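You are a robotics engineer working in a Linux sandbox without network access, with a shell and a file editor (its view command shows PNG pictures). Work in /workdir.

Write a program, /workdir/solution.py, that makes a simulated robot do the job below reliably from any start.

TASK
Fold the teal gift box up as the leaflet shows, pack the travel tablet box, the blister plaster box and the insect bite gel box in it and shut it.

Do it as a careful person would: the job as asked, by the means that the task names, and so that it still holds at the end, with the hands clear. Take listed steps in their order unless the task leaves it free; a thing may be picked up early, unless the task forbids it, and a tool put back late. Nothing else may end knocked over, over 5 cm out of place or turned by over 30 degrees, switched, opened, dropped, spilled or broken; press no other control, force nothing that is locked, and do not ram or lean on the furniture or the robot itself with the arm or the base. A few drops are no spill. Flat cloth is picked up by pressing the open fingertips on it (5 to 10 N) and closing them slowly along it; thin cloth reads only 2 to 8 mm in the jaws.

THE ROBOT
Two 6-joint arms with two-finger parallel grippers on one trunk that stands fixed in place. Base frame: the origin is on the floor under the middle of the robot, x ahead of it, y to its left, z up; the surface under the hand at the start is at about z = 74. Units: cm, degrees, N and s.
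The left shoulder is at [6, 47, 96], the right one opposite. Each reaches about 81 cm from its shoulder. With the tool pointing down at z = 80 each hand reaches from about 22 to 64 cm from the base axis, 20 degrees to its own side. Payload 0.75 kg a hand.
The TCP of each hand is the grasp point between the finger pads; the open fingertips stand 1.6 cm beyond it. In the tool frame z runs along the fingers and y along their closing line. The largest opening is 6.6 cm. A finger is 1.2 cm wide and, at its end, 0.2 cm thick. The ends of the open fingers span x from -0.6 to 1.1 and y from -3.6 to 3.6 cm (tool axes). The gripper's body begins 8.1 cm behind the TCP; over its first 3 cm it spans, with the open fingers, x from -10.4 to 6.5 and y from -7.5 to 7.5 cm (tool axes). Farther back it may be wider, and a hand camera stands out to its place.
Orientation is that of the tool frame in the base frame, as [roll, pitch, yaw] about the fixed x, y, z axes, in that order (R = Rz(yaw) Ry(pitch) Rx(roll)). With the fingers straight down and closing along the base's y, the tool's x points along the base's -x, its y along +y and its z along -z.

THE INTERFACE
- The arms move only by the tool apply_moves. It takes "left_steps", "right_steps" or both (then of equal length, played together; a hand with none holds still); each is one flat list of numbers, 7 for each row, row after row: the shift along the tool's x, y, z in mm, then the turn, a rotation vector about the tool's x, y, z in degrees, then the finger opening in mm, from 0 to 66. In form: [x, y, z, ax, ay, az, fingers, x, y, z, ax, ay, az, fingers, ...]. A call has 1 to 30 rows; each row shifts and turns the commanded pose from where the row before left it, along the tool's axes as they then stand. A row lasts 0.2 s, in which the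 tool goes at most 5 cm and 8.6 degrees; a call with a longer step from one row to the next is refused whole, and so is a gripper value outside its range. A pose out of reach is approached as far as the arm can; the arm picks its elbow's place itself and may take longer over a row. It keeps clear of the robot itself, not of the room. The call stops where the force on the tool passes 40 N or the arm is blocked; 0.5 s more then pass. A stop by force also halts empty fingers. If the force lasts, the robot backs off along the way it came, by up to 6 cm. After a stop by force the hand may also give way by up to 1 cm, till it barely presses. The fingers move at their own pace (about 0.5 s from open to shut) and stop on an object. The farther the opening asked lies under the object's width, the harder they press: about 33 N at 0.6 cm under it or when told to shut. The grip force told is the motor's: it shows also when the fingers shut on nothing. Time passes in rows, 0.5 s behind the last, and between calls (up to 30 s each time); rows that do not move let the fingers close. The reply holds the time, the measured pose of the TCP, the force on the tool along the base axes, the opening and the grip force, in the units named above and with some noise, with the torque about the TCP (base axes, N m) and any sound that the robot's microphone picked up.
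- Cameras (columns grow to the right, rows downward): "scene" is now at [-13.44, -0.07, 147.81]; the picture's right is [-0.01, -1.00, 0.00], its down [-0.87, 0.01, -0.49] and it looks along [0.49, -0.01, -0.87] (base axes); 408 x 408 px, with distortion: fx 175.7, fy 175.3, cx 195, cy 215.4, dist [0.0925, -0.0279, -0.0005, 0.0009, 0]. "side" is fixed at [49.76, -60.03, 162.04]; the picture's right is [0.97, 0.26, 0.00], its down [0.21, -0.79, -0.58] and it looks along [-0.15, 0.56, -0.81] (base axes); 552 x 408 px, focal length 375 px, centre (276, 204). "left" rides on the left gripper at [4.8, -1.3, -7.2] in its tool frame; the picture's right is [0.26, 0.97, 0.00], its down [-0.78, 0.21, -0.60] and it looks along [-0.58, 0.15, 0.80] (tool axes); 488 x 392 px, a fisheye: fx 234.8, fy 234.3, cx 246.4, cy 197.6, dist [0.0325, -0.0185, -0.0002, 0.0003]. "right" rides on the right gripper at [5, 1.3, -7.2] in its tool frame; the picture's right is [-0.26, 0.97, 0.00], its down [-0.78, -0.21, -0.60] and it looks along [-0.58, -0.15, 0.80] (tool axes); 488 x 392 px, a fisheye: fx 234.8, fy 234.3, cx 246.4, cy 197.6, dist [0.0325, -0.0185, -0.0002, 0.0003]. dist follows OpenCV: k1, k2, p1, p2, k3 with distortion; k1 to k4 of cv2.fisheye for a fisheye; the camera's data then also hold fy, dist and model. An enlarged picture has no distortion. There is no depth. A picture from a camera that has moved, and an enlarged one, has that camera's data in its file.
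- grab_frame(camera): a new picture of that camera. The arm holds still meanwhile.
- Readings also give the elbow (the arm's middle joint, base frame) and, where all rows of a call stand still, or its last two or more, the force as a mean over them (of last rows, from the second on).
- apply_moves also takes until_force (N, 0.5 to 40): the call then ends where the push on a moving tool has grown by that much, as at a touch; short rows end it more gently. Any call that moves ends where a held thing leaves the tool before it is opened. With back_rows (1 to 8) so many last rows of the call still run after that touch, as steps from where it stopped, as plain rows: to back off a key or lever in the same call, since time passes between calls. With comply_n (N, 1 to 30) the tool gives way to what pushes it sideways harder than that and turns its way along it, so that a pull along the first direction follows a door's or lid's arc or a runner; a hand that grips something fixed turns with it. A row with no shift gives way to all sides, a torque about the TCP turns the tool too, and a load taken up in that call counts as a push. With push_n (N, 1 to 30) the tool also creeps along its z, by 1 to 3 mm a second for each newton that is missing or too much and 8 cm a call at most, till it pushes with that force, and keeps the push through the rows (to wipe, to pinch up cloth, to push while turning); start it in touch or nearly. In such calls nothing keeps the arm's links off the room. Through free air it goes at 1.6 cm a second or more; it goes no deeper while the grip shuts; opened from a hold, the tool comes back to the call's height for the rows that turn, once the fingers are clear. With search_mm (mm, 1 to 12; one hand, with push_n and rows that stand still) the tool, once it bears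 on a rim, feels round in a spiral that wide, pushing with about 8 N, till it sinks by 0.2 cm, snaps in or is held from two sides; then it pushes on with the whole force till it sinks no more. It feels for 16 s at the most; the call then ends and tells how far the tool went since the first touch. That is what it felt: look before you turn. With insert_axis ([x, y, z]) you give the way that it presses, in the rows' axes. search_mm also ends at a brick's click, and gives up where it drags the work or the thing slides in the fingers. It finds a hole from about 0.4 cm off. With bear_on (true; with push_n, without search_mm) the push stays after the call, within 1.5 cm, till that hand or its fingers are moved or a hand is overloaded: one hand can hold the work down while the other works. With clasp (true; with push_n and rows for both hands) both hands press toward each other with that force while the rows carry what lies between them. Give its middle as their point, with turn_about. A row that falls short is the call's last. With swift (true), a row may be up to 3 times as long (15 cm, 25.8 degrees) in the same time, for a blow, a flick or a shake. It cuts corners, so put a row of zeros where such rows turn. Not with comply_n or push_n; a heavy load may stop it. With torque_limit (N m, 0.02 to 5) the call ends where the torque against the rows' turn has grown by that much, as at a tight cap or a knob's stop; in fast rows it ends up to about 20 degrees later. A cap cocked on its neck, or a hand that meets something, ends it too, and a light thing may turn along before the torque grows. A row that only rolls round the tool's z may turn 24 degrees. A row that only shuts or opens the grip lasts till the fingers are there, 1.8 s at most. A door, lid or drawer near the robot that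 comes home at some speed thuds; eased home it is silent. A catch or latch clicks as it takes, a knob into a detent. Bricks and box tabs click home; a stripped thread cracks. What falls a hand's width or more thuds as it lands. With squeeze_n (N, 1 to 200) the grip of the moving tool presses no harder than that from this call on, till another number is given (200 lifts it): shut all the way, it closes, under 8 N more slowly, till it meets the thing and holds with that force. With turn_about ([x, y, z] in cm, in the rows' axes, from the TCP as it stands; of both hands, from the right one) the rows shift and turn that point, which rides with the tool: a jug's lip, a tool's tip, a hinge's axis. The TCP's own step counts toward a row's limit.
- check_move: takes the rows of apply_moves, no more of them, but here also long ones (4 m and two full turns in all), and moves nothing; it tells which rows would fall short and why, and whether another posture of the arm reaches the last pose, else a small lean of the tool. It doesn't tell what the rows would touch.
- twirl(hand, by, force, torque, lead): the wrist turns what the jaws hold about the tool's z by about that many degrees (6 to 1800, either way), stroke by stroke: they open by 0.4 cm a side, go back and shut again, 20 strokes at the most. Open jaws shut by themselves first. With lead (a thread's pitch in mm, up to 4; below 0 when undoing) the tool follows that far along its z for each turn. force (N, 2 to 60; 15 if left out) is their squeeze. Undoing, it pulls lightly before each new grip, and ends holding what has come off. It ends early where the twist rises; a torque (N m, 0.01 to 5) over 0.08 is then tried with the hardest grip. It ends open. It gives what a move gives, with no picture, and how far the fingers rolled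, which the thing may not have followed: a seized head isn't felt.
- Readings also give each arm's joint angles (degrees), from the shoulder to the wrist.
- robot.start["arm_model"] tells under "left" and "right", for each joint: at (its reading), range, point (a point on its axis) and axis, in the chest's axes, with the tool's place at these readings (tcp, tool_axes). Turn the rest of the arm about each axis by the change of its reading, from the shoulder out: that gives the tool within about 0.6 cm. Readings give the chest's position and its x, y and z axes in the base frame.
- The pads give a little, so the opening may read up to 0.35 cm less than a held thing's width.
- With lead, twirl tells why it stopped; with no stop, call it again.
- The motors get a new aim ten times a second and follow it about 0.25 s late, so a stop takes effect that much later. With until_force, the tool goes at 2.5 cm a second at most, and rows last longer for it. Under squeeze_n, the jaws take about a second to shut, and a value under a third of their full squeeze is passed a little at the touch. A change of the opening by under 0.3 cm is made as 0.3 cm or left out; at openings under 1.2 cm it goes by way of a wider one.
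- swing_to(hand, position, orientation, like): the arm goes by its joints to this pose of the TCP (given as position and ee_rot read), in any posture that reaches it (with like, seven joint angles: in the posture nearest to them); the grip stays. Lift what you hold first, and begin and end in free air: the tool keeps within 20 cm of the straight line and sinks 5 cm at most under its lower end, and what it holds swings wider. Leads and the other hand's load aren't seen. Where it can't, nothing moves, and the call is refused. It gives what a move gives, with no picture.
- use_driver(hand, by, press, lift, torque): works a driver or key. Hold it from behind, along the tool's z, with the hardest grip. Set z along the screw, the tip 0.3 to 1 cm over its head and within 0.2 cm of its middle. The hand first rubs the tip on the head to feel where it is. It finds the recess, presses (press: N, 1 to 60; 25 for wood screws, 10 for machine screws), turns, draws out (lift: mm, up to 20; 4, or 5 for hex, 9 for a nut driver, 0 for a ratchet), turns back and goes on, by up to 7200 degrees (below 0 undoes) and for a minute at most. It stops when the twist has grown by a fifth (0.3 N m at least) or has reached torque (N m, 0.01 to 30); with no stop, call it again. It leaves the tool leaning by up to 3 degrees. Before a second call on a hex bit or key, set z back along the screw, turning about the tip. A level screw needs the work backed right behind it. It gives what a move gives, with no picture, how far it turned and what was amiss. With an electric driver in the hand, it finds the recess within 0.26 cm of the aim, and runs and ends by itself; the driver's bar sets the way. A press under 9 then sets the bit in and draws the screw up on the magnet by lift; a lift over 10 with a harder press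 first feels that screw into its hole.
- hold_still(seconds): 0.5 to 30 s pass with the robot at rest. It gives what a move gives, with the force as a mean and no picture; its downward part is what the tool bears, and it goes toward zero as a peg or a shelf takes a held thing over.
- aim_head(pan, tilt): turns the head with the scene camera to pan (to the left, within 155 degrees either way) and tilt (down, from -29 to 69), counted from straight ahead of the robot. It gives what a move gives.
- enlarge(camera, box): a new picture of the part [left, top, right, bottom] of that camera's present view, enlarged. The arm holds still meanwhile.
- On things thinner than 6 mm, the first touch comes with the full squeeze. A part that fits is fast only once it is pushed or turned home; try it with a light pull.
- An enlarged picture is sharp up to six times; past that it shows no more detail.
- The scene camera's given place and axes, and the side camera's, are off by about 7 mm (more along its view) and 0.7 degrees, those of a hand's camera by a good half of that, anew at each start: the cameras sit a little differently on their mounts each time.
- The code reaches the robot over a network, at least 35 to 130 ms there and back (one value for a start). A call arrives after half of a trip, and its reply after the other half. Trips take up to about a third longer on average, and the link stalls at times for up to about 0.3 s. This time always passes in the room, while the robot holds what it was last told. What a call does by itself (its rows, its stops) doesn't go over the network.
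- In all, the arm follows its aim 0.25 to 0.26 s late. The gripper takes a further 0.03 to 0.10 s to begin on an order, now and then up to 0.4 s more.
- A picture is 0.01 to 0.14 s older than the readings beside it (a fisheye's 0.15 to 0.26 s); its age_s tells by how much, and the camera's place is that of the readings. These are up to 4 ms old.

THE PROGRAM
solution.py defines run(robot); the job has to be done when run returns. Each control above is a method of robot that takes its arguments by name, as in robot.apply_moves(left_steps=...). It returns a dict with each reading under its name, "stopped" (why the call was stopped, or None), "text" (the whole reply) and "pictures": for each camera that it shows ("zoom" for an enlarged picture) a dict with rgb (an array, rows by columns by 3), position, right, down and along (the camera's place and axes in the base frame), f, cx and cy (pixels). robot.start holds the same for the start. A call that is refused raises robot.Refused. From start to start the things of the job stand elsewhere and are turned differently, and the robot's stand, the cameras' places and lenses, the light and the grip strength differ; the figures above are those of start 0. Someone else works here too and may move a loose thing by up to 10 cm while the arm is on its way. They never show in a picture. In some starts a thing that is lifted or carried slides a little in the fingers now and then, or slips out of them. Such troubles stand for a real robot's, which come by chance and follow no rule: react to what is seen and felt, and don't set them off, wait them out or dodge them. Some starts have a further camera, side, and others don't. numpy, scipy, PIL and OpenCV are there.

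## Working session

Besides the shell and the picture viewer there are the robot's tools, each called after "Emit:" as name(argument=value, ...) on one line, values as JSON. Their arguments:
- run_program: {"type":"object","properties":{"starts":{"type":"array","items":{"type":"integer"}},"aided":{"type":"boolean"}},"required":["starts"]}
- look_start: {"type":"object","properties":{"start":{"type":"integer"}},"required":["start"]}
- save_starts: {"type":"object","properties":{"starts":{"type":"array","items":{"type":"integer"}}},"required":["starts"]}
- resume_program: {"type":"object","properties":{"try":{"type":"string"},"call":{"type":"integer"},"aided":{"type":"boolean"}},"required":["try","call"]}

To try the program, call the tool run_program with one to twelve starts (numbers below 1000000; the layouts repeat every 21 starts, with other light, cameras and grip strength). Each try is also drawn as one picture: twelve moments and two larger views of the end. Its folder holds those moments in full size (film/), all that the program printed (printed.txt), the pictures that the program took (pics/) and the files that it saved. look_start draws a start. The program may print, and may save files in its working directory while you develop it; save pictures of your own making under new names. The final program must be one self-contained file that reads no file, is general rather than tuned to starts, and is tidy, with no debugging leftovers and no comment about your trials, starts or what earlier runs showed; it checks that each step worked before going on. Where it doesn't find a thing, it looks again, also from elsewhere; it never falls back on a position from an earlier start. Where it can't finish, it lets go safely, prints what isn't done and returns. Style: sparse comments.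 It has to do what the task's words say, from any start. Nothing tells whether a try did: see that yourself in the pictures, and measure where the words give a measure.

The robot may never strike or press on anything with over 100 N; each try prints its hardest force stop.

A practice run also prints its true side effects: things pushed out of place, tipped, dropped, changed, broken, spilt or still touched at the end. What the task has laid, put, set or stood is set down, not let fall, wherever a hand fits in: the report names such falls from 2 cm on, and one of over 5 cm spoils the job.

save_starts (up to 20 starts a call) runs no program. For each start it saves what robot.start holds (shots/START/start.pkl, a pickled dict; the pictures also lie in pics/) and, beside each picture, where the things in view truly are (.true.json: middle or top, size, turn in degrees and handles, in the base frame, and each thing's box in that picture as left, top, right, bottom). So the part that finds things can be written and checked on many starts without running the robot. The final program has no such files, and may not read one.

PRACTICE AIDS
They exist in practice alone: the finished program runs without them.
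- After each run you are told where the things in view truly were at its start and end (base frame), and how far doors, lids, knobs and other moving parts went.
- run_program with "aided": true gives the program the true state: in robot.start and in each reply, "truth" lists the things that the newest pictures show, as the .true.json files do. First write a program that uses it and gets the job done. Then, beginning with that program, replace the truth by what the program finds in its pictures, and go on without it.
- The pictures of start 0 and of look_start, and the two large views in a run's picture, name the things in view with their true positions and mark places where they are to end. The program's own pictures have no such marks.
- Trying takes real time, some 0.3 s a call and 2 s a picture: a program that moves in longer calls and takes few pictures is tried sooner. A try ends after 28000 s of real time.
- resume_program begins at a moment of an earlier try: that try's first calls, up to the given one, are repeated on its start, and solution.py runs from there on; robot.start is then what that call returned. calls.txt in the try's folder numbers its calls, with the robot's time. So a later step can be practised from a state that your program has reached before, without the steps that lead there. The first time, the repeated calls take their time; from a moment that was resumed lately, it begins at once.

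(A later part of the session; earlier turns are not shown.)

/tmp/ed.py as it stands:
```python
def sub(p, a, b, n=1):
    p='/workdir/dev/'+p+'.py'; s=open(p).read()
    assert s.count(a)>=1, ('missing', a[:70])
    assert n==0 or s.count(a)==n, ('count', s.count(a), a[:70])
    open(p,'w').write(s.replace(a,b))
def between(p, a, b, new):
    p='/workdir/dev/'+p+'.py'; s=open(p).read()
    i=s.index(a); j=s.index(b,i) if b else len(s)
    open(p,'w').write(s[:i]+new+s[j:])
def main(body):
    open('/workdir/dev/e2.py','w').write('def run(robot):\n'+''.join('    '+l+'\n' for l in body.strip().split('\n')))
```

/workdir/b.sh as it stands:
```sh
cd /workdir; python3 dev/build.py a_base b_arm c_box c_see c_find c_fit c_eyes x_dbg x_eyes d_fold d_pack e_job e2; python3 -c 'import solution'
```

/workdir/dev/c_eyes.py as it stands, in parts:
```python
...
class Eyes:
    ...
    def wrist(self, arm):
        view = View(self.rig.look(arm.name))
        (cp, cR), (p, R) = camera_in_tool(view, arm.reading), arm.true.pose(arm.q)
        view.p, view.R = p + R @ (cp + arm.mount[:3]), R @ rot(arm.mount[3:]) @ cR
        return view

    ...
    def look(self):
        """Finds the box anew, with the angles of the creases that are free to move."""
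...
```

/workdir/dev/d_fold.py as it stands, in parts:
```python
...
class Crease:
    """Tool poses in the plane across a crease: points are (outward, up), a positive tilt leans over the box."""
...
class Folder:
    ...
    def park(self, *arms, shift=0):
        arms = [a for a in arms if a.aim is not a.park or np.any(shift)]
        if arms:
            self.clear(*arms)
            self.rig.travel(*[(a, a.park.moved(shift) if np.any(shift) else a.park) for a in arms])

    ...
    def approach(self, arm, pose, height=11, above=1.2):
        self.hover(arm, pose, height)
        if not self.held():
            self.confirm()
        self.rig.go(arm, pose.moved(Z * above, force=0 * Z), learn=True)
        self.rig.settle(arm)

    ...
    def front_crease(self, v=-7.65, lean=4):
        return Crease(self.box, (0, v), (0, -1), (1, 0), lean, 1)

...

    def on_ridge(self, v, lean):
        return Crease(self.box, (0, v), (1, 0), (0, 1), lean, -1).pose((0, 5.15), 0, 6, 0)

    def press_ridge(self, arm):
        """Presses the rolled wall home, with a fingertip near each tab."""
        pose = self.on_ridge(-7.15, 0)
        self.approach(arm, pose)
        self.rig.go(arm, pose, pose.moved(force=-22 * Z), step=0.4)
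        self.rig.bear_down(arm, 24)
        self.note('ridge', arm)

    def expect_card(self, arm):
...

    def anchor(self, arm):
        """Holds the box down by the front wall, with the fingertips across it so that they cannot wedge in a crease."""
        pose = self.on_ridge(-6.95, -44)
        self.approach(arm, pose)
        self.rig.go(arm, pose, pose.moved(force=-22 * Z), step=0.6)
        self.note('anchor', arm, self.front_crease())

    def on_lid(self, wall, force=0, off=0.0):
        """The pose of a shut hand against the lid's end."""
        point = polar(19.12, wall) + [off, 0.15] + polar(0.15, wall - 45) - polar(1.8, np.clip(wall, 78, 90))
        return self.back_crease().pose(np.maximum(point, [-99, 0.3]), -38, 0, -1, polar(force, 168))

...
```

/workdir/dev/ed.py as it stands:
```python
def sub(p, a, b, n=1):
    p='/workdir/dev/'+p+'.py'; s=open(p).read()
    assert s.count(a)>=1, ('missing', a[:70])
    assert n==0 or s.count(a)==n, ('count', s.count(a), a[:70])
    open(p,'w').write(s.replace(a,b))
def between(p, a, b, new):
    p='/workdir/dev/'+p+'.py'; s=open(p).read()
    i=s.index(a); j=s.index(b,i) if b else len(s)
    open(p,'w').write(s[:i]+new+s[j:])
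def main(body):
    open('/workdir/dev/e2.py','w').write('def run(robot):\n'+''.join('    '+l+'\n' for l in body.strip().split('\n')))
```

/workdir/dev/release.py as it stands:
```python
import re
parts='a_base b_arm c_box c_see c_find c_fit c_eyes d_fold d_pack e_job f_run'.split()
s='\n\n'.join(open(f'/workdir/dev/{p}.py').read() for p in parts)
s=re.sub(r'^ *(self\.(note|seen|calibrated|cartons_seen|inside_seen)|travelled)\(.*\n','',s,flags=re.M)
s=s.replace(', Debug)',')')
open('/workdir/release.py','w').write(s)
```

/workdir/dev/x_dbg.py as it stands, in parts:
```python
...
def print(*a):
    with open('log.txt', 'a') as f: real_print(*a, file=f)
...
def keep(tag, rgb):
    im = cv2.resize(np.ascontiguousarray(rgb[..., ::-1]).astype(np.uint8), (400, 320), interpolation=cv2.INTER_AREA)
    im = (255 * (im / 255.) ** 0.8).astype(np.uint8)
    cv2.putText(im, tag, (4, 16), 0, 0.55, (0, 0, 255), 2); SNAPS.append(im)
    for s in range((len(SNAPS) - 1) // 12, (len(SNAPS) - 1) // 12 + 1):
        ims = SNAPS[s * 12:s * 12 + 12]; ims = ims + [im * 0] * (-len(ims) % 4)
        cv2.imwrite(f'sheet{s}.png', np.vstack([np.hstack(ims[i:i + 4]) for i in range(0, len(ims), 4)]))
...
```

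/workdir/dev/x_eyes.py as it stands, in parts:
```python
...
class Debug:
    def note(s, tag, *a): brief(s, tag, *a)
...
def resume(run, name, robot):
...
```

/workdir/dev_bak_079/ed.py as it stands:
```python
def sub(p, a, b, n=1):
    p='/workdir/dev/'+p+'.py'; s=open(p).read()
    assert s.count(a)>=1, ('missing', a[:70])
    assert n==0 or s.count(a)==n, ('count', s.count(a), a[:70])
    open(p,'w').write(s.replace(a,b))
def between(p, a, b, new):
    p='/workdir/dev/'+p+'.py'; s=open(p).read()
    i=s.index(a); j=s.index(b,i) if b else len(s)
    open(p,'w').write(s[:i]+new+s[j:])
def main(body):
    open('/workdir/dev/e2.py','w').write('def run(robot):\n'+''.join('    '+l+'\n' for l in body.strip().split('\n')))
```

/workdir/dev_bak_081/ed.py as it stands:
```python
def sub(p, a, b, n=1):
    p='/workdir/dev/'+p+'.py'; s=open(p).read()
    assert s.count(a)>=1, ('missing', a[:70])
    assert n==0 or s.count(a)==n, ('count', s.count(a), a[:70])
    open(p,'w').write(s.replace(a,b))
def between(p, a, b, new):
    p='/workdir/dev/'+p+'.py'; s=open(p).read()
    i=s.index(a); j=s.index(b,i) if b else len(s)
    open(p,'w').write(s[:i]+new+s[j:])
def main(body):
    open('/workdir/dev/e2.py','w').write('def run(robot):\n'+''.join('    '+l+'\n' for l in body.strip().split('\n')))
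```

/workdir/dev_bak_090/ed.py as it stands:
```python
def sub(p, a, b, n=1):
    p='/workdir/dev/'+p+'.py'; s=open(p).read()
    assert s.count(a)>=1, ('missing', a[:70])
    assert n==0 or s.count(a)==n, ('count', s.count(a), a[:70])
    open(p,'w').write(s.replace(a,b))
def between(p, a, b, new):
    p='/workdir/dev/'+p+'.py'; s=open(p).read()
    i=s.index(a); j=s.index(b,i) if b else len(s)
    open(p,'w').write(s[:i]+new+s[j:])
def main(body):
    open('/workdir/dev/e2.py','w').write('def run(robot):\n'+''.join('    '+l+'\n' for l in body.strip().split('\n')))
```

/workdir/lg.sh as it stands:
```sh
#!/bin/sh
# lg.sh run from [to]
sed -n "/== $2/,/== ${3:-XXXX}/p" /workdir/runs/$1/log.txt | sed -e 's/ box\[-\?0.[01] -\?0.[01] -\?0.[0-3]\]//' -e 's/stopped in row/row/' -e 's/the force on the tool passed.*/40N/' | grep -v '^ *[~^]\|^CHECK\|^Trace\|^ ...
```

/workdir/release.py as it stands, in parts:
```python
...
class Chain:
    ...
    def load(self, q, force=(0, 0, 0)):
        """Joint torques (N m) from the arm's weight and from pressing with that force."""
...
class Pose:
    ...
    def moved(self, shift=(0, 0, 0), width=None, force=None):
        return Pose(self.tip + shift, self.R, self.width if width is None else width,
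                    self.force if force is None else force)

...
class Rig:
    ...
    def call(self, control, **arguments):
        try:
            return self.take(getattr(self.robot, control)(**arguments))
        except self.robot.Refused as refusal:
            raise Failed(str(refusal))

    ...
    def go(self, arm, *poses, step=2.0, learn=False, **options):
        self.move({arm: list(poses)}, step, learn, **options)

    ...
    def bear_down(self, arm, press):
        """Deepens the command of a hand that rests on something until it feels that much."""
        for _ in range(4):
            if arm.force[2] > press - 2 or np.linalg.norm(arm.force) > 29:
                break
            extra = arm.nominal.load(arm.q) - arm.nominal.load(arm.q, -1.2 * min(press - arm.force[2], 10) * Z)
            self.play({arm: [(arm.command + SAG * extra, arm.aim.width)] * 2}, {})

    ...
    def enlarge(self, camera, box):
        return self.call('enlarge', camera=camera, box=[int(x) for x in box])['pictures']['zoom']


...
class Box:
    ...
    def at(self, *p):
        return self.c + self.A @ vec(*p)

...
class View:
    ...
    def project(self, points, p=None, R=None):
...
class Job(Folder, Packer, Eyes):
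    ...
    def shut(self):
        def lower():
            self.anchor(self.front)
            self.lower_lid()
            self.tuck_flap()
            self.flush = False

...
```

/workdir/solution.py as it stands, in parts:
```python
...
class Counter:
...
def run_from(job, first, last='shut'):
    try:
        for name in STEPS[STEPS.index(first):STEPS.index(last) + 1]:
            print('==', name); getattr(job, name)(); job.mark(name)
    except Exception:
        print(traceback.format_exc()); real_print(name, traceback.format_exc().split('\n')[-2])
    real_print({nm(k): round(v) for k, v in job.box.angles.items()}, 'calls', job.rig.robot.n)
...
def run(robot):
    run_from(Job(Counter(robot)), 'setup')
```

```bash
cd /workdir && grep '^ridge' runs/07[6-9]*/log.txt runs/08*/log.txt runs/09*/log.txt | sed -e 's/runs.//' -e 's/.log.txt:ridge//' | cut -c1-110; grep -h -B8 -A4 '^STOP' runs/090_start2124/log.txt | cut -c1-130
```

```text
078_start1004    IW=88 WT=91 F=[14 13 27] e=[ 0.06 -0.11 -0.18]
078_start1020    IW=89 WT=90 F=[  9 -10  27] e=[ 0.   -0.07 -0.22]
078_start1024    IW=88 WT=91 F=[ 16 -14  26] e=[-0.02  0.03 -0.04]
078_start1034    IW=90 WT=90 F=[ 4 -4 23] e=[-0.14 -0.23 -0.14]
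078_start1044    IW=89 WT=90 F=[ 10 -11  25] e=[ 0.13  0.02 -0.06]
078_start1049    IW=89 WT=90 F=[-2  2 23] e=[ 0.14 -0.14 -0.14]
078_start1054    IW=89 WT=91 F=[ 3 -3 25] e=[ 0.15 -0.12 -0.13]
078_start19    FW=90 IW=90 WT=90 F=[-1 -2 28] e=[ 0.29 -0.16 -0.18]
078_start24    FW=90 IW=89 WT=90 F=[ 12 -11  30] e=[ 0.12 -0.09 -0.22]
078_start25    IW=88 WT=91 F=[ 1  0 25] e=[ 0.09 -0.03 -0.12]
078_start30    IW=90 WT=90 F=[ 12 -12  24] e=[ 0.14  0.04 -0.11]
079_start1000    IW=89 WT=90 F=[-1  0 23] e=[ 0.3  -0.18 -0.19]
079_start1005    IW=90 WT=90 F=[ 8 -9 22] e=[ 0.24 -0.06 -0.24]
079_start1009    FW=90 IW=91 WT=89 F=[ 6 -6 23] e=[-0.14 -0.01 -0.07]
079_start1010    IW=89 WT=91 F=[ 9 -9 23] e=[ 0.16 -0.   -0.04]
079_start1015    IW=88 WT=91 F=[ 16 -16  28] e=[ 0.08 -0.11 -0.13]
079_start1016    IW=90 WT=89 F=[  8 -11  26] e=[ 0.1  -0.15 -0.13]
079_start1017    IW=89 WT=90 F=[ 14 -15  24] e=[ 0.05  0.07 -0.05]
079_start1024    IW=89 WT=90 F=[ 13 -11  26] e=[ 0.08  0.04 -0.03]
079_start1029    IW=89 WT=90 F=[-2  2 24] e=[ 0.06  0.01 -0.03]
079_start1035    FW=90 IW=90 WT=89 F=[ 2 -3 24] e=[ 0.3   0.18 -0.12]
079_start1039    IW=89 WT=90 F=[10 10 24] e=[ 0.18 -0.08 -0.1 ]
079_start1040    IW=88 WT=91 F=[ 10 -11  26] e=[ 0.34  0.06 -0.13]
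081_start1005    IW=89 WT=90 F=[ 7 -6 23] e=[ 0.13 -0.06 -0.27]
081_start1015    IW=89 WT=90 F=[ 7 -7 23] e=[ 0.01 -0.06 -0.08]
081_start1029    FW=90 IW=90 WT=89 F=[ 11 -11  24] e=[ 0.03  0.01 -0.06]
081_start1031    IW=88 WT=91 F=[ 10 -10  23] e=[-0.08  0.02 -0.12]
081_start1035    FW=90 IW=89 WT=90 F=[ 2 -2 23] e=[ 0.15  0.14 -0.13]
081_start1038    IW=89 WT=90 F=[ 7 -8 23] e=[ 0.11 -0.1  -0.14]
081_start1040    FW=90 IW=90 WT=89 F=[ 10 -12  28] e=[ 0.18  0.   -0.15]
081_start1041    IW=88 WT=91 F=[ 14 -13  25] e=[-0.03  0.05 -0.2 ]
081_start1046    IW=89 WT=90 F=[13 12 22] e=[ 0.05 -0.05 -0.19]
081_start16    IW=88 WT=91 F=[ 15 -15  27] e=[ 0.02 -0.07 -0.09]
081_start23    IW=90 WT=90 F=[ 12 -13  26] e=[-0.22 -0.25 -0.12]
081_start25    IW=88 WT=91 F=[ 17 -13  27] e=[ 0.18 -0.11 -0.14]
083_start2103    IW=89 WT=90 F=[ 12 -13  27] e=[ 0.06 -0.06 -0.25]
083_start2105    IW=88 WT=91 F=[ 13 -11  22] e=[ 0.04 -0.01 -0.12]
090_start2112    IW=89 WT=90 F=[ 4 -6 22] e=[ 0.04 -0.07 -0.21]
090_start2113    IW=89 WT=90 F=[-1  1 25] e=[-0.03 -0.   -0.03]
090_start2114    IW=88 WT=91 F=[ 15 -15  26] e=[ 0.05  0.01 -0.11]
090_start2115    IW=88 WT=91 box[-0.3 -0.1 -0.0] F=[ 9 -9 24] e=[ 0.11 -0.14 -0.09]
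090_start2116    IW=89 WT=90 F=[ 7 -6 25] e=[ 0.01  0.04 -0.06]
090_start2117    IW=89 WT=90 F=[ 9  9 25] e=[ 0.01 -0.18 -0.2 ]
090_start2118    IW=88 WT=91 F=[ 17 -16  26] e=[ 0.06  0.04 -0.22]
090_start2119    IW=88 WT=91 F=[ 2 -1 22] e=[-0.01  0.02 -0.15]
090_start2120    IW=88 WT=91 F=[10 -7 26] e=[ 0.05  0.03 -0.17]
090_start2124    IW=89 WT=90 F=[ 10 -11  26] e=[ 0.13  0.   -0.15]
090_start2126    IW=97 WT=82 F=[ 8 -9 25] e=[-0.02 -0.02 -0.09]
090_start2131    IW=88 WT=91 F=[-2 -3 23] e=[ 0.09 -0.06 -0.19]
look22  
look23  
held      F=[ 8 -7 19] e=[-0.27 -0.23 -0.15]
close     (-2.01,0.38)(3.84,0.18) w=5.71 g=13 F=[-7 -9 17]
prised   FL=13 (-1.88,0.38)(3.76,1.08) w=5.54 g=14 F=[-12 -14  20]
prised   FL=22 (-1.12,0.45)(3.57,1.70) w=4.72 g=11 F=[-11 -16  18]
prised   FL=41 (-0.84,0.48)(2.86,2.89) w=4.28 g=6 F=[-15 -21  21]
prised   FL=46 (-0.44,0.50)(2.64,3.13) w=3.91 g=4 F=[-17 -22  20]
STOP stopped in row 2 (right hand): the force on the tool passed its limit at 41 N (the readings are from after the stop); the com
Trouble in folding the back wall up: stopped in row 2 (right hand): the force on the tool passed its limit at 41 N (the readings a
look24 FL=19 
held      F=[-3  4 23] e=[-0.29 -0.32 -0.16]
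pinched 0.52 FL=24 F=[-14  -7  15] e=[0.21 0.17 0.13]
```

```bash
cd /workdir && cat dev/d_pack.py; ./lg.sh 090_start2115 make_room centre_blank;  ./lg.sh 090_start2115 pack shut | cut -c1-140
```

```text
# ---------------------------------------------------------------- moves on the cartons

LEAN = 22


def gripping(point, axis, lean, width):
    """Jaws across a carton that lies along that axis, the hand leaning back toward the axis."""
    return Pose(point + Z * (0.55 + 0.49 * abs(sin(lean))), tool_frame(-Z * cos(lean) - axis * sin(lean), axis), width)


def graspable(arm, point, axis, lean):
    pose = gripping(point, axis, lean, 6.6)
    return arm.reaches(pose, 3) and arm.reaches(pose.moved(7 * Z), 3)


class Packer:
    """The moves that shift the cartons."""

    def nearer_arm(self, carton):
        return min(self.rig.arms.values(), key=lambda a: np.linalg.norm(a.shoulder - carton.c))

    def grasp(self, arm, carton, leans):
        axes = sorted((carton.axis, -carton.axis), key=lambda a: a @ (carton.c - arm.shoulder))
        return next(((a, lean) for lean in leans for a in axes if graspable(arm, carton.c, a, lean)), None)

    def draw_in(self, arm, carton):
        """Slides a carton to an easier reach with a fingertip on its top."""
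        top = carton.c + Z * carton.size[2]
        way = (arm.shoulder - top) * [1, 1, 0]
        way *= np.clip(np.linalg.norm(way) - 52, -8, 12) / np.linalg.norm(way)
        strokes = (track(arm, [top + 0.6 * unit(way) + t * way for t in np.linspace(0, share, 4)], margin)
                   for margin in (6, 2) for share in (1, 0.6, 0.3))
        poses = next(filter(None, strokes), None)
        if not poses:
            raise Failed('the %s is out of reach' % carton.name)
        self.hover(arm, poses[0].moved(width=6.6), 8)
        self.confirm_carton(arm, carton)
        self.rub({arm: poses}, 7)

    def pick(self, arm, carton, axis, lean):
        rig = self.rig
        for limit in (6, 2):
            self.hover(arm, gripping(carton.c, axis, lean, 6.6), 8)
            if self.confirm_carton(arm, carton, limit) < 2:
                break
        width = carton.size[1] + 1.4 if np.linalg.norm(carton.c - self.box.c) < 8 else 6.6
        pose = gripping(carton.c, carton.axis * np.sign(carton.axis @ axis), lean, width)
        rig.go(arm, pose.moved(2.5 * Z), learn=True)
        rig.settle(arm)
        rig.go(arm, pose, step=0.6, learn=True)
        for _ in range(5):
            before = arm.width
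            rig.go(arm, *[pose.moved(width=0)] * 3, step=0.5, squeeze_n=10)
            if before - arm.width < 0.1:
                break
        self.note('picked w=%s g=%s' % (arm.width, arm.grip), arm)
        self.check_grip(arm, carton)
        self.carrying = arm, pose

    def check_grip(self, arm, carton):
        if not 1.2 < arm.width < carton.size[1] + 0.4:
            self.carrying = None
            raise Stopped('the %s is not in the jaws' % carton.name)

    def set_down(self, arm, pose):
        rig, pose = self.rig, pose.moved(width=0)
        rig.go(arm, pose, pose.moved(force=-2 * Z), step=0.6)
        self.note('put', arm)
        self.carrying = None
        loose = pose.moved(width=arm.width + 0.7)
        rig.go(arm, loose, loose, loose, loose.moved(2.5 * Z), step=0.6, squeeze_n=200)

    def put(self, arm, carton, point, axis, lean, height):
        rig, pose = self.rig, gripping(point, axis, lean, 0)
        self.hover(arm, pose, height)
        self.check_grip(arm, carton)
        rig.go(arm, pose.moved(2.5 * Z), learn=True)
        rig.settle(arm)
        self.check_grip(arm, carton)
        carton.c, carton.axis = point, axis
        self.set_down(arm, pose)

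    def spread(self, arm):
        """Pushes two packed cartons apart with both fingertips, which also squares them."""
        def between(u):
            return Crease(self.box, (u, 0.3), (0, -1), (1, 0), 12, 1).pose((0, 0.9), 0, 5, 0)

        self.approach(arm, between(self.gap), above=2.5)
        self.rig.go(arm, *map(between, (self.gap, -1.55, -1.55, 1.85, 1.85, 0)), step=0.5)
        self.note('spread', arm)

    def draw_off(self, arm, side):
        """Slides a packed carton inward with one fingertip while the other holds the side wall back."""
        crease = self.side_crease(side, 0.3, -25, 1)

        def opened(reach, press):
            return crease.span((-reach, 2.05), (-1.3, 2.6), (0, -press))

        self.approach(arm, opened(2.9, 0), above=4)
        self.rig.go(arm, opened(2.9, 0), opened(2.9, 8), step=0.5)
        self.note('pressed', arm, crease)
        self.rig.go(arm, *[opened(reach, 8) for reach in np.linspace(2.9, 4.9, 6)], step=0.5)
        self.note('drawn', arm, crease)
== make_room
picked w=3.9 g=9.0  F=[ 3 -3  0] e=[-0.11  0.13  0.06]
put       F=[-10   6  14] e=[ 0.13 -0.28  0.11]
picked w=4.11 g=8.5  F=[ 2 -3  0] e=[-0.01 -0.   -0.02]
put       F=[-6  2  7] e=[-0.07  0.01  0.01]
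picked w=0.0 g=0.1  F=[4 1 5] e=[ 0.12 -0.09 -0.06]
STOP the insect bite gel box is not in the jaws 
Trouble in moving the insect bite gel box aside: the insect bite gel box is not in the jaws
picked w=2.91 g=8.9  F=[-6 -4  9] e=[0.04 0.09 0.06]
STOP the insect bite gel box is not in the jaws 
Trouble in moving the insect bite gel box aside: the insect bite gel box is not in the jaws
picked w=2.91 g=9.5  F=[5 1 1] e=[-0.03 -0.08 -0.  ]
put       F=[-10   4   9] e=[ 0.04 -0.21 -0.  ]
== centre_blank
== pack
picked w=3.9 g=8.0 FL=51 lw=95 rw=95 box[-0.3 -0.2 0.4] F=[ 5 -6  6] e=[-0.1   0.03  0.1 ]
put      BW=28 box[-0.3 -0.2 0.5] F=[ 2 -2  8] e=[ 0.18 -0.08 -0.  ]
cartons (3.5 0.0 1.2 0) seen [3.4 0.3]
picked w=4.08 g=9.2  F=[-12   6   5] e=[-0.05  0.06  0.  ]
put       F=[ 4 -3  9] e=[ 0.09 -0.09 -0.06]
cartons (3.5 -0.0 1.2 0) (-3.3 0.0 1.1 0) seen [-3.3  0.3]
inside [] [-5.3  5.5] gap 0.2 2.5
cartons (3.5 -0.0 1.2 0) (-3.3 0.0 1.1 0) seen [3.5 0.2]
spread    F=[-14  18   4] e=[0.14 0.05 0.11]
look37 FL=55/51 
inside [] [-6.3  6.4] gap 0.2 4.3
cartons (4.4 -0.0 1.2 0) (-4.3 0.1 1.1 -1) seen [3.4 0.2]
picked w=2.91 g=9.7  F=[-10   4   8] e=[ 0.18  0.28 -0.13]
put       box[0.4 -0.2 1.0] F=[2 0 7] e=[ 0.14  0.14 -0.07]
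look38 FL=55/51 mv[0.5 0.0 0.8] 
cartons (5.3 0.2 1.2 2) (-4.8 0.0 1.1 0) (-0.1 0.2 1.3 -1) seen [-0.3  0.3]
look39 FL=56/51 
inside [1] [-6.8  7.4] gap 0.0 0.1
cartons (5.3 0.2 1.2 2) (-4.8 0.1 1.1 0) (-0.1 0.2 1.3 -1) seen [2.9 0.2]
pressed   (-2.71,2.20)(-1.20,2.73) w=1.46 g=0 F=[-8  7 11]
drawn    RS=89 box[-0.0 -0.1 2.2] (-4.56,2.20)(-1.01,2.77) w=3.46 g=0 F=[10 -9  3]
look41 FL=55/51 mv[0.2 -0.0 1.7] 
inside [] [-6.7  5.7] gap 0.0 0.1
cartons (3.6 0.3 1.2 -0) (-4.8 0.1 1.1 1) (-0.1 0.2 1.3 -1) seen [2.8 0.1]
== shut
```

```bash
cd /workdir/dev && grep CHECK ../runs/090_start2126/log.txt | tr '\n' ';' && cat > p_tmp.py <<'EOF'
from ed import *
main("""job = resume('090', 'fold_front', robot)
rig, arm = job.rig, job.front
def see(tag):
    pose = job.front_crease().pose((-2.5, 6), 12, 6.6, 0)
    keep(tag, rig.look(job.back.name)['rgb'])
    v = job.wrist(job.back)
    for u in (-4.8, 4.8):
        uv = v.project(np.array([job.box.at(u, -6.8, 0.3)]))[0]
        try: keep(tag, rig.enlarge(job.back.name, np.r_[uv - [40, 32], uv + [40, 32]])['rgb'])
        except Exception as e: print(e)
see('before')
for v in (-7.15, -6.9):
    pose = job.on_ridge(v, 0)
    job.approach(arm, pose)
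    rig.go(arm, pose, pose.moved(force=-22 * Z), step=0.4)
    job.note('ridge', arm, job.front_crease())
    rig.bear_down(arm, 24)
    job.note('ridge', arm, job.front_crease())
    keep('tips', rig.look(arm.name)['rgb'])
job.park(arm)
see('after')
""")
EOF
python3 p_tmp.py; cd .. && sh b.sh
```

```text
CHECKPOINT setup call 37;CHECKPOINT make_room call 65;CHECKPOINT centre_blank call 74;CHECKPOINT fold_sides call 168;CHECKPOINT fold_ears call 222;CHECKPOINT fold_front call 282;CHECKPOINT fold_back call 323;CHECKPOINT fold_lid call 391;CHECKPOINT pack call 530;CHECKPOINT shut call 571;
```

Emit:
resume_program(try="090_start2126", call=282, aided=true)

```text
start 2126: the program ran to its end; ended at 578 s after 29 calls; force stops 0; side effects: travel box is still touched; picture: runs/091_start2126/film.png
truly, at the start (base frame, cm): teal gift box middle [38.8, 5.7, 74.1], turned -174.0 degrees; travel tablet box middle [44.7, 31.7, 74.9], turned 88.0 degrees; teal gift box inside top [38.8, 5.5, 74.3], turned -174.0 degrees; blister plaster box middle [60.3, 36.1, 74.8], turned 69.0 degrees; insect bite gel box middle [46.9, -33.7, 75.0], turned -110.0 degrees; teal gift box right lid wing middle [30.7, -15.1, 74.1], turned to 0.0 degrees (shut 90.0, open 0.0); teal gift box inner wall middle [37.3, 21.1, 74.1], turned to 0.0 degrees (shut 90.0, open 0.0); teal gift box right back ear middle [28.8, -5.4, 74.1], turned to 0.0 degrees (shut 90.0, open 0.0); teal gift box lid middle [40.7, -13.9, 74.1], turned to 0.0 degrees (shut 90.0, open 0.0); teal gift box back wall middle [39.8, -4.3, 74.1], turned to -0.0 degrees (shut 90.0, open 0.0); teal gift box wall top middle [37.5, 18.4, 74.1], turned to -0.0 degrees (shut 90.0, open 0.0); teal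 gift box front wall middle [37.8, 15.7, 74.1], turned to -0.0 degrees (shut 90.0, open 0.0); teal gift box lid flap middle [41.6, -22.9, 74.1], turned to 0.0 degrees (shut 90.0, open 0.0); teal gift box right front ear middle [26.8, 14.8, 74.1], turned to -0.0 degrees (shut 90.0, open 0.0); teal gift box right side middle [27.8, 4.6, 74.1], turned to 0.0 degrees (shut 90.0, open 0.0); teal gift box left front ear middle [48.8, 17.0, 74.1], turned to -0.0 degrees (shut 90.0, open 0.0)
truly, at the end (base frame, cm): teal gift box middle [41.8, 2.7, 74.1], turned 177.0 degrees; travel tablet box middle [44.7, 31.7, 74.9], turned 88.0 degrees; teal gift box inside top [41.8, 2.5, 74.3], turned 177.0 degrees; blister plaster box middle [60.3, 36.1, 74.8], turned 69.0 degrees; insect bite gel box middle [49.9, -43.9, 75.0], turned -180.0 degrees; teal gift box back wall middle [41.3, -7.4, 74.2], turned to 0.0 degrees (shut 90.0, open 0.0); teal gift box left back ear middle [47.4, -4.9, 76.5], turned to 91.0 degrees (shut 90.0, open 0.0); teal gift box right back ear middle [35.6, -4.3, 76.5], turned to 90.4 degrees (shut 90.0, open 0.0); teal gift box left side middle [50.4, 2.3, 76.6], turned to 91.5 degrees (shut 90.0, open 0.0); teal gift box right side middle [33.2, 3.1, 76.6], turned to 91.6 degrees (shut 90.0, open 0.0); teal gift box inner wall middle [42.1, 9.6, 76.6], turned to 87.2 degrees (shut 90.0, open 0.0); teal gift box front wall middle [42.2, 10.4, 76.6], turned to 89.4 degrees (shut 90.0, open 0.0); teal gift box wall top middle [42.1, 10.0, 78.9], turned to 92.0 degrees (shut 90.0, open 0.0); teal gift box left front ear middle [47.8, 9.7, 76.5], turned to 89.6 degrees (shut 90.0, open 0.0); teal gift box right front ear middle [36.5, 10.3, 76.5], turned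 to 89.6 degrees (shut 90.0, open 0.0); teal gift box lid middle [40.9, -16.9, 74.2], turned to -0.0 degrees (shut 90.0, open 0.0)
truly, parts that move: teal gift box right lid wing turns from 90 (shut) to 0 (open) degrees: 0 at the start, 0 to 0 on the way, 0 at the end; teal gift box inner wall turns from 90 (shut) to 0 (open) degrees: 0 at the start, 0 to 114.5 on the way, 87.2 at the end; teal gift box right back ear turns from 90 (shut) to 0 (open) degrees: 0 at the start, -75.4 to 169.4 on the way, 90.4 at the end; teal gift box lid turns from 90 (shut) to 0 (open) degrees: 0 at the start, -0.1 to 0 on the way, -0 at the end; teal gift box back wall turns from 90 (shut) to 0 (open) degrees: -0 at the start, -0 to 0.1 on the way, 0 at the end; teal gift box wall top turns from 90 (shut) to 0 (open) degrees: -0 at the start, -0.2 to 92 on the way, 92 at the end; teal gift box front wall turns from 90 (shut) to 0 (open) degrees: -0 at the start, -0.1 to 90.5 on the way, 89.4 at the end; teal gift box lid flap turns from 90 (shut) to 0 (open) degrees: 0 at the start, 0 to 0 on the way, 0 at the end
from 090_start2126/fold_front.pkl 0.92
```

```bash
cd /workdir && cat runs/091_start2126/log.txt
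```

```text
-9 is not a number from 0 to 392
ridge    IW=96 WT=83 (-0.85,5.05)(-0.85,5.06) w=6.0 g=0 F=[-4  2 19]
ridge    IW=89 WT=91 (-0.83,4.99)(-0.82,4.98) w=5.97 g=0 F=[-1  0 26]
ridge     (-1.11,4.96)(-1.10,4.96) w=5.97 g=0 F=[ 7 -8 18]
ridge    IW=87 WT=92 (-1.11,4.97)(-1.10,4.95) w=5.97 g=0 F=[ 14 -14  24]
-10 is not a number from 0 to 392
```

View /workdir/runs/091_start2126/sheet0.png

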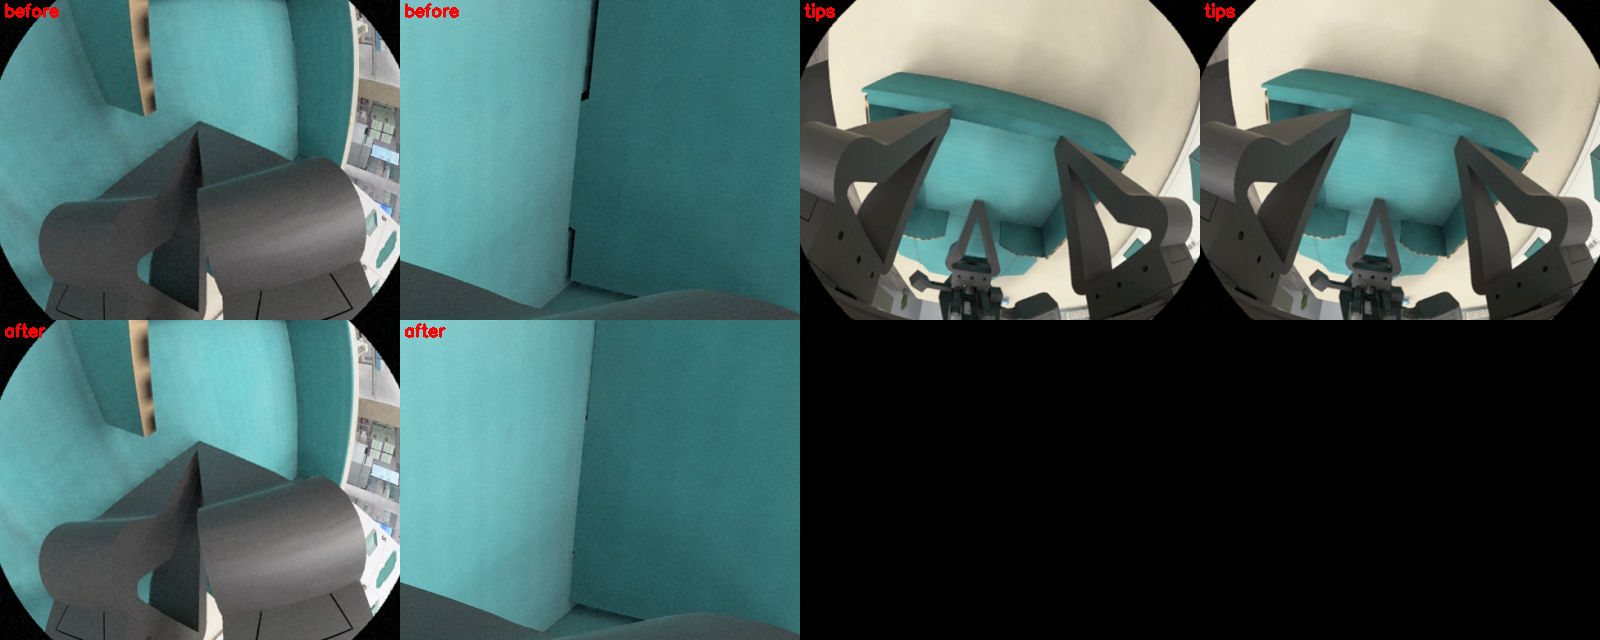

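```bash
cd /workdir/dev && sed -n 266,283p ../runs/090_start2126/calls.txt | grep -v apply; cat > p_tmp.py <<'EOF'
from ed import *
sub('d_fold', """    def on_ridge(self, v, lean):
        return Crease(self.box, (0, v), (1, 0), (0, 1), lean, -1).pose((0, 5.15), 0, 6, 0)

    def press_ridge(self, arm):
        \"\"\"Presses the rolled wall home, with a fingertip near each tab.\"\"\"
        pose = self.on_ridge(-7.15, 0)
        self.approach(arm, pose)
        self.rig.go(arm, pose, pose.moved(force=-22 * Z), step=0.4)
        self.rig.bear_down(arm, 24)
        self.note('ridge', arm)
""", """    def lean_on_front(self, arm, lean):
        \"\"\"Bears on the rolled wall with the fingertips across it, so that they cannot wedge in a crease.\"\"\"
        pose = Crease(self.box, (0, -6.9), (1, 0), (0, 1), lean, -1).pose((0, 5.15), 0, 6, 0)
        self.approach(arm, pose)
        self.rig.go(arm, pose, pose.moved(force=-22 * Z), step=0.4)
        self.note('lean', arm, self.front_crease())

    def press_ridge(self, arm):
        \"\"\"Presses the tabs home.\"\"\"
        self.lean_on_front(arm, 0)
        self.rig.bear_down(arm, 27)
        self.note('ridge', arm)
""")
between('d_fold', "    def anchor(self, arm):", "    def on_lid", "")
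sub('e_job', "self.anchor(self.front)", "self.lean_on_front(self.front, -44)")
main("""job = load('090_start2126/fold_front', robot)
job.note('now', job.front)
job.press_ridge(job.front)
job.park(job.front)
job.note('now', job.front)
""")
EOF
python3 p_tmp.py; cd .. && sh b.sh
```

```text
273 523.8 s enlarge
282 543.2 s enlarge
```

Emit:
resume_program(try="090_start2126", call=273, aided=true)

```text
start 2126: the program ran to its end; ended at 545 s after 10 calls; force stops 0; side effects: travel box is still touched; picture: runs/092_start2126/film.png
truly, at the start (base frame, cm): teal gift box middle [38.8, 5.7, 74.1], turned -174.0 degrees; travel tablet box middle [44.7, 31.7, 74.9], turned 88.0 degrees; teal gift box inside top [38.8, 5.5, 74.3], turned -174.0 degrees; blister plaster box middle [60.3, 36.1, 74.8], turned 69.0 degrees; insect bite gel box middle [46.9, -33.7, 75.0], turned -110.0 degrees; teal gift box right lid wing middle [30.7, -15.1, 74.1], turned to 0.0 degrees (shut 90.0, open 0.0); teal gift box inner wall middle [37.3, 21.1, 74.1], turned to 0.0 degrees (shut 90.0, open 0.0); teal gift box right back ear middle [28.8, -5.4, 74.1], turned to 0.0 degrees (shut 90.0, open 0.0); teal gift box lid middle [40.7, -13.9, 74.1], turned to 0.0 degrees (shut 90.0, open 0.0); teal gift box back wall middle [39.8, -4.3, 74.1], turned to -0.0 degrees (shut 90.0, open 0.0); teal gift box wall top middle [37.5, 18.4, 74.1], turned to -0.0 degrees (shut 90.0, open 0.0); teal gift box front wall middle [37.8, 15.7, 74.1], turned to -0.0 degrees (shut 90.0, open 0.0); teal gift box lid flap middle [41.6, -22.9, 74.1], turned to 0.0 degrees (shut 90.0, open 0.0); teal gift box right front ear middle [26.8, 14.8, 74.1], turned to -0.0 degrees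 (shut 90.0, open 0.0); teal gift box right side middle [27.8, 4.6, 74.1], turned to 0.0 degrees (shut 90.0, open 0.0); teal gift box left front ear middle [48.8, 17.0, 74.1], turned to -0.0 degrees (shut 90.0, open 0.0)
truly, at the end (base frame, cm): teal gift box middle [41.8, 2.6, 74.1], turned 177.0 degrees; travel tablet box middle [44.7, 31.7, 74.9], turned 88.0 degrees; teal gift box inside top [41.8, 2.5, 74.3], turned 177.0 degrees; blister plaster box middle [60.3, 36.1, 74.8], turned 69.0 degrees; insect bite gel box middle [49.9, -43.9, 75.0], turned -180.0 degrees; teal gift box back wall middle [41.3, -7.4, 74.2], turned to 0.0 degrees (shut 90.0, open 0.0); teal gift box left back ear middle [47.3, -4.9, 76.5], turned to 91.0 degrees (shut 90.0, open 0.0); teal gift box right back ear middle [35.6, -4.4, 76.5], turned to 90.4 degrees (shut 90.0, open 0.0); teal gift box left side middle [50.4, 2.2, 76.6], turned to 91.5 degrees (shut 90.0, open 0.0); teal gift box right side middle [33.2, 3.0, 76.6], turned to 91.6 degrees (shut 90.0, open 0.0); teal gift box inner wall middle [42.1, 9.6, 76.6], turned to 93.8 degrees (shut 90.0, open 0.0); teal gift box front wall middle [42.1, 10.3, 76.6], turned to 89.4 degrees (shut 90.0, open 0.0); teal gift box wall top middle [42.1, 10.0, 79.0], turned to 85.3 degrees (shut 90.0, open 0.0); teal gift box left front ear middle [47.8, 9.7, 76.5], turned to 89.6 degrees (shut 90.0, open 0.0); teal gift box right front ear middle [36.5, 10.2, 76.5], turned to 89.6 degrees (shut 90.0, open 0.0); teal gift box lid middle [40.9, -17.0, 74.2], turned to -0.0 degrees (shut 90.0, open 0.0)
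truly, parts that move: teal gift box right lid wing turns from 90 (shut) to 0 (open) degrees: 0 at the start, 0 to 0 on the way, 0 at the end; teal gift box inner wall turns from 90 (shut) to 0 (open) degrees: 0 at the start, 0 to 114.5 on the way, 93.8 at the end; teal gift box right back ear turns from 90 (shut) to 0 (open) degrees: 0 at the start, -75.4 to 169.4 on the way, 90.4 at the end; teal gift box lid turns from 90 (shut) to 0 (open) degrees: 0 at the start, -0.1 to 0 on the way, -0 at the end; teal gift box back wall turns from 90 (shut) to 0 (open) degrees: -0 at the start, -0 to 0.1 on the way, 0 at the end; teal gift box wall top turns from 90 (shut) to 0 (open) degrees: -0 at the start, -0.2 to 85.3 on the way, 85.3 at the end; teal gift box front wall turns from 90 (shut) to 0 (open) degrees: -0 at the start, -0.1 to 90.5 on the way, 89.4 at the end; teal gift box lid flap turns from 90 (shut) to 0 (open) degrees: 0 at the start, 0 to 0 on the way, 0 at the end
```

```bash
cd /workdir && cat runs/092_start2126/log.txt
```

```text
now      IW=101 WT=78 F=[13 -2  2] e=[0.11 0.11 0.09]
lean      (-0.29,5.07)(-0.27,5.08) w=5.97 g=0 F=[ 2 -3 17]
ridge    IW=94 WT=85 F=[ 11 -14  26] e=[ 0.17  0.13 -0.15]
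now      IW=94 F=[13 -2  0] e=[ 0.07  0.22 -0.06]
```

```bash
cd /workdir/dev && cat > p_tmp.py <<'EOF'
from ed import *
main("""job = load('090_start2126/fold_front', robot)
rig, arm = job.rig, job.front
job.press_ridge(arm)
for i in range(3):
    rig.call('hold_still', seconds=1); job.note('wait', arm)
p = arm.aim
for i in range(2):
    rig.go(arm, p.moved(force=-5 * Z), p.moved(force=-28 * Z), step=0.4); job.note('again', arm)
    rig.bear_down(arm, 27); job.note('bear', arm)
""")
EOF
python3 p_tmp.py; cd .. && sh b.sh
```

```text
(no output)
```

Emit:
resume_program(try="090_start2126", call=273, aided=true)

```text
start 2126: the program ran to its end; ended at 553 s after 18 calls; force stops 0; side effects: travel box is still touched; travel box roll is still touched; picture: runs/093_start2126/film.png
truly, at the start (base frame, cm): teal gift box middle [38.8, 5.7, 74.1], turned -174.0 degrees; travel tablet box middle [44.7, 31.7, 74.9], turned 88.0 degrees; teal gift box inside top [38.8, 5.5, 74.3], turned -174.0 degrees; blister plaster box middle [60.3, 36.1, 74.8], turned 69.0 degrees; insect bite gel box middle [46.9, -33.7, 75.0], turned -110.0 degrees; teal gift box right lid wing middle [30.7, -15.1, 74.1], turned to 0.0 degrees (shut 90.0, open 0.0); teal gift box inner wall middle [37.3, 21.1, 74.1], turned to 0.0 degrees (shut 90.0, open 0.0); teal gift box right back ear middle [28.8, -5.4, 74.1], turned to 0.0 degrees (shut 90.0, open 0.0); teal gift box lid middle [40.7, -13.9, 74.1], turned to 0.0 degrees (shut 90.0, open 0.0); teal gift box back wall middle [39.8, -4.3, 74.1], turned to -0.0 degrees (shut 90.0, open 0.0); teal gift box wall top middle [37.5, 18.4, 74.1], turned to -0.0 degrees (shut 90.0, open 0.0); teal gift box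 front wall middle [37.8, 15.7, 74.1], turned to -0.0 degrees (shut 90.0, open 0.0); teal gift box lid flap middle [41.6, -22.9, 74.1], turned to 0.0 degrees (shut 90.0, open 0.0); teal gift box right front ear middle [26.8, 14.8, 74.1], turned to -0.0 degrees (shut 90.0, open 0.0); teal gift box right side middle [27.8, 4.6, 74.1], turned to 0.0 degrees (shut 90.0, open 0.0); teal gift box left front ear middle [48.8, 17.0, 74.1], turned to -0.0 degrees (shut 90.0, open 0.0)
truly, at the end (base frame, cm): teal gift box middle [41.8, 2.6, 74.1], turned 177.0 degrees; travel tablet box middle [44.7, 31.7, 74.9], turned 88.0 degrees; teal gift box inside top [41.8, 2.5, 74.3], turned 177.0 degrees; blister plaster box middle [60.3, 36.1, 74.8], turned 69.0 degrees; insect bite gel box middle [49.9, -43.9, 75.0], turned -180.0 degrees; teal gift box wall top middle [42.1, 10.0, 78.9], turned to 93.7 degrees (shut 90.0, open 0.0); teal gift box inner wall middle [42.1, 9.6, 76.5], turned to 85.5 degrees (shut 90.0, open 0.0); teal gift box front wall middle [42.1, 10.3, 76.6], turned to 89.5 degrees (shut 90.0, open 0.0); teal gift box back wall middle [41.3, -7.4, 74.2], turned to 0.0 degrees (shut 90.0, open 0.0); teal gift box left back ear middle [47.3, -4.9, 76.5], turned to 91.0 degrees (shut 90.0, open 0.0); teal gift box right back ear middle [35.6, -4.4, 76.5], turned to 90.4 degrees (shut 90.0, open 0.0); teal gift box right front ear middle [36.5, 10.2, 76.5], turned to 89.6 degrees (shut 90.0, open 0.0); teal gift box left side middle [50.4, 2.2, 76.6], turned to 91.5 degrees (shut 90.0, open 0.0); teal gift box right side middle [33.2, 3.0, 76.6], turned to 91.6 degrees (shut 90.0, open 0.0); teal gift box lid middle [40.8, -17.0, 74.2], turned to -0.0 degrees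 (shut 90.0, open 0.0); teal gift box left lid wing middle [50.8, -17.8, 74.2], turned to 0.0 degrees (shut 90.0, open 0.0)
truly, parts that move: teal gift box right lid wing turns from 90 (shut) to 0 (open) degrees: 0 at the start, 0 to 0 on the way, 0 at the end; teal gift box inner wall turns from 90 (shut) to 0 (open) degrees: 0 at the start, 0 to 100.8 on the way, 85.5 at the end; teal gift box right back ear turns from 90 (shut) to 0 (open) degrees: 0 at the start, 0 to 90.4 on the way, 90.4 at the end; teal gift box lid turns from 90 (shut) to 0 (open) degrees: 0 at the start, 0 to 0 on the way, -0 at the end; teal gift box back wall turns from 90 (shut) to 0 (open) degrees: -0 at the start, -0 to -0 on the way, 0 at the end; teal gift box wall top turns from 90 (shut) to 0 (open) degrees: -0 at the start, -0 to 93.9 on the way, 93.7 at the end; teal gift box front wall turns from 90 (shut) to 0 (open) degrees: -0 at the start, -0 to 90.5 on the way, 89.5 at the end; teal gift box lid flap turns from 90 (shut) to 0 (open) degrees: 0 at the start, 0 to 0 on the way, 0 at the end
```

```bash
cd /workdir && cat runs/093_start2126/log.txt
```

```text
lean     IW=99 WT=80 (-0.18,5.10)(-0.16,5.11) w=6.0 g=0 F=[-8  7 18]
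ridge    IW=93 WT=86 F=[ 5 -8 26] e=[ 0.19 -0.01 -0.1 ]
wait     IW=92 WT=87 F=[ 5 -7 25] e=[ 0.19 -0.01 -0.11]
wait      F=[ 6 -6 24] e=[ 0.2  -0.01 -0.12]
wait      F=[ 5 -6 24] e=[ 0.2  -0.01 -0.12]
again    FW=90 F=[ 6 -7 16] e=[ 0.16  0.09 -0.13]
bear     IW=87 WT=94 F=[-2  1 27] e=[ 0.17  0.09 -0.23]
again    FW=90 IW=86 F=[ 11 -10  11] e=[ 0.17 -0.08 -0.18]
bear      F=[ 6 -7 27] e=[ 0.14 -0.07 -0.17]
```

```bash
cd /workdir/dev && cat > p_tmp.py <<'EOF'
from ed import *
sub('d_fold', "def lean_on_front(self, arm, lean):", "def lean_on_front(self, arm, v, lean):")
sub('d_fold', "Crease(self.box, (0, -6.9), (1, 0), (0, 1), lean, -1)", "Crease(self.box, (0, v), (1, 0), (0, 1), lean, -1)")
sub('d_fold', """        self.lean_on_front(arm, 0)
        self.rig.bear_down(arm, 27)
        self.note('ridge', arm)
""", """        self.lean_on_front(arm, -7.1, 0)
        for _ in range(2):
            self.rig.bear_down(arm, 27)
            self.note('ridge', arm)
            self.rig.go(arm, arm.aim.moved(force=-5 * Z), arm.aim.moved(force=-28 * Z), step=0.4)
        self.rig.bear_down(arm, 27)
        self.note('ridge', arm)
""")
sub('e_job', "self.lean_on_front(self.front, -44)", "self.lean_on_front(self.front, -6.9, -44)")
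main("""job = load('090_start2126/fold_front', robot)
rig, arm = job.rig, job.front
job.press_ridge(arm)
""")
EOF
python3 p_tmp.py; cd .. && sh b.sh
```

```text
(no output)
```

Emit:
resume_program(try="090_start2126", call=273, aided=true)

```text
start 2126: the program ran to its end; ended at 545 s after 11 calls; force stops 0; side effects: travel box is still touched; travel box roll is still touched; picture: runs/094_start2126/film.png
truly, at the start (base frame, cm): teal gift box middle [38.8, 5.7, 74.1], turned -174.0 degrees; travel tablet box middle [44.7, 31.7, 74.9], turned 88.0 degrees; teal gift box inside top [38.8, 5.5, 74.3], turned -174.0 degrees; blister plaster box middle [60.3, 36.1, 74.8], turned 69.0 degrees; insect bite gel box middle [46.9, -33.7, 75.0], turned -110.0 degrees; teal gift box right lid wing middle [30.7, -15.1, 74.1], turned to 0.0 degrees (shut 90.0, open 0.0); teal gift box inner wall middle [37.3, 21.1, 74.1], turned to 0.0 degrees (shut 90.0, open 0.0); teal gift box right back ear middle [28.8, -5.4, 74.1], turned to 0.0 degrees (shut 90.0, open 0.0); teal gift box lid middle [40.7, -13.9, 74.1], turned to 0.0 degrees (shut 90.0, open 0.0); teal gift box back wall middle [39.8, -4.3, 74.1], turned to -0.0 degrees (shut 90.0, open 0.0); teal gift box wall top middle [37.5, 18.4, 74.1], turned to -0.0 degrees (shut 90.0, open 0.0); teal gift box front wall middle [37.8, 15.7, 74.1], turned to -0.0 degrees (shut 90.0, open 0.0); teal gift box lid flap middle [41.6, -22.9, 74.1], turned to 0.0 degrees (shut 90.0, open 0.0); teal gift box right front ear middle [26.8, 14.8, 74.1], turned to -0.0 degrees (shut 90.0, open 0.0); teal gift box right side middle [27.8, 4.6, 74.1], turned to 0.0 degrees (shut 90.0, open 0.0);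 teal gift box left front ear middle [48.8, 17.0, 74.1], turned to -0.0 degrees (shut 90.0, open 0.0)
truly, at the end (base frame, cm): teal gift box middle [41.8, 2.6, 74.1], turned 177.0 degrees; travel tablet box middle [44.7, 31.7, 74.9], turned 88.0 degrees; teal gift box inside top [41.8, 2.5, 74.3], turned 177.0 degrees; blister plaster box middle [60.3, 36.1, 74.8], turned 69.0 degrees; insect bite gel box middle [49.9, -43.9, 75.0], turned -180.0 degrees; teal gift box wall top middle [42.1, 10.0, 78.9], turned to 94.6 degrees (shut 90.0, open 0.0); teal gift box inner wall middle [42.1, 9.6, 76.5], turned to 84.5 degrees (shut 90.0, open 0.0); teal gift box front wall middle [42.1, 10.3, 76.6], turned to 89.4 degrees (shut 90.0, open 0.0); teal gift box back wall middle [41.3, -7.4, 74.2], turned to 0.0 degrees (shut 90.0, open 0.0); teal gift box left back ear middle [47.3, -4.9, 76.5], turned to 91.0 degrees (shut 90.0, open 0.0); teal gift box right back ear middle [35.6, -4.4, 76.5], turned to 90.4 degrees (shut 90.0, open 0.0); teal gift box right front ear middle [36.5, 10.2, 76.5], turned to 89.6 degrees (shut 90.0, open 0.0); teal gift box left side middle [50.4, 2.2, 76.6], turned to 91.5 degrees (shut 90.0, open 0.0); teal gift box right side middle [33.2, 3.0, 76.6], turned to 91.6 degrees (shut 90.0, open 0.0); teal gift box lid middle [40.8, -17.0, 74.2], turned to -0.0 degrees (shut 90.0, open 0.0); teal gift box left lid wing middle [50.9, -17.8, 74.2], turned to 0.0 degrees (shut 90.0, open 0.0)
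truly, parts that move: teal gift box right lid wing turns from 90 (shut) to 0 (open) degrees: 0 at the start, 0 to 0 on the way, 0 at the end; teal gift box inner wall turns from 90 (shut) to 0 (open) degrees: 0 at the start, 0 to 100.8 on the way, 84.5 at the end; teal gift box right back ear turns from 90 (shut) to 0 (open) degrees: 0 at the start, 0 to 90.4 on the way, 90.4 at the end; teal gift box lid turns from 90 (shut) to 0 (open) degrees: 0 at the start, 0 to 0 on the way, -0 at the end; teal gift box back wall turns from 90 (shut) to 0 (open) degrees: -0 at the start, -0 to -0 on the way, 0 at the end; teal gift box wall top turns from 90 (shut) to 0 (open) degrees: -0 at the start, -0 to 94.6 on the way, 94.6 at the end; teal gift box front wall turns from 90 (shut) to 0 (open) degrees: -0 at the start, -0 to 90.2 on the way, 89.4 at the end; teal gift box lid flap turns from 90 (shut) to 0 (open) degrees: 0 at the start, 0 to 0 on the way, 0 at the end
```

```bash
cd /workdir && cat runs/094_start2126/log.txt
```

```text
lean     FW=90 IW=99 WT=80 (-0.23,5.10)(-0.17,5.09) w=6.0 g=0 F=[ 4 -3 19]
ridge    FW=89 IW=88 WT=91 F=[ 14 -12  27] e=[ 0.22  0.24 -0.16]
ridge    IW=86 WT=95 F=[ 5 -5 25] e=[ 0.21  0.25 -0.18]
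ridge    IW=84 F=[ 13 -16  24] e=[ 0.34  0.08 -0.19]
```

```bash
cd /workdir/dev && cat > p_tmp.py <<'EOF'
from ed import *
sub('d_fold', """        for _ in range(2):
            self.rig.bear_down(arm, 27)
            self.note('ridge', arm)
            self.rig.go(arm, arm.aim.moved(force=-5 * Z), arm.aim.moved(force=-28 * Z), step=0.4)
""", "")
main("run_from(Job(Counter(robot)), 'setup')")
EOF
python3 p_tmp.py; cd .. && python3 dev/release.py && python3 dev/lint.py && cp release.py solution.py && cp release.py release_095.py && rm -rf dev_bak_095 && cp -r dev dev_bak_095 && python3 -c 'import solution' && wc -l solution.py && grep -n 'note(\|truth\|pickle\|open(' solution.py
```

```text
undefined set()
attr never read set()
self attr undefined set()
longest 127
1891 solution.py
```

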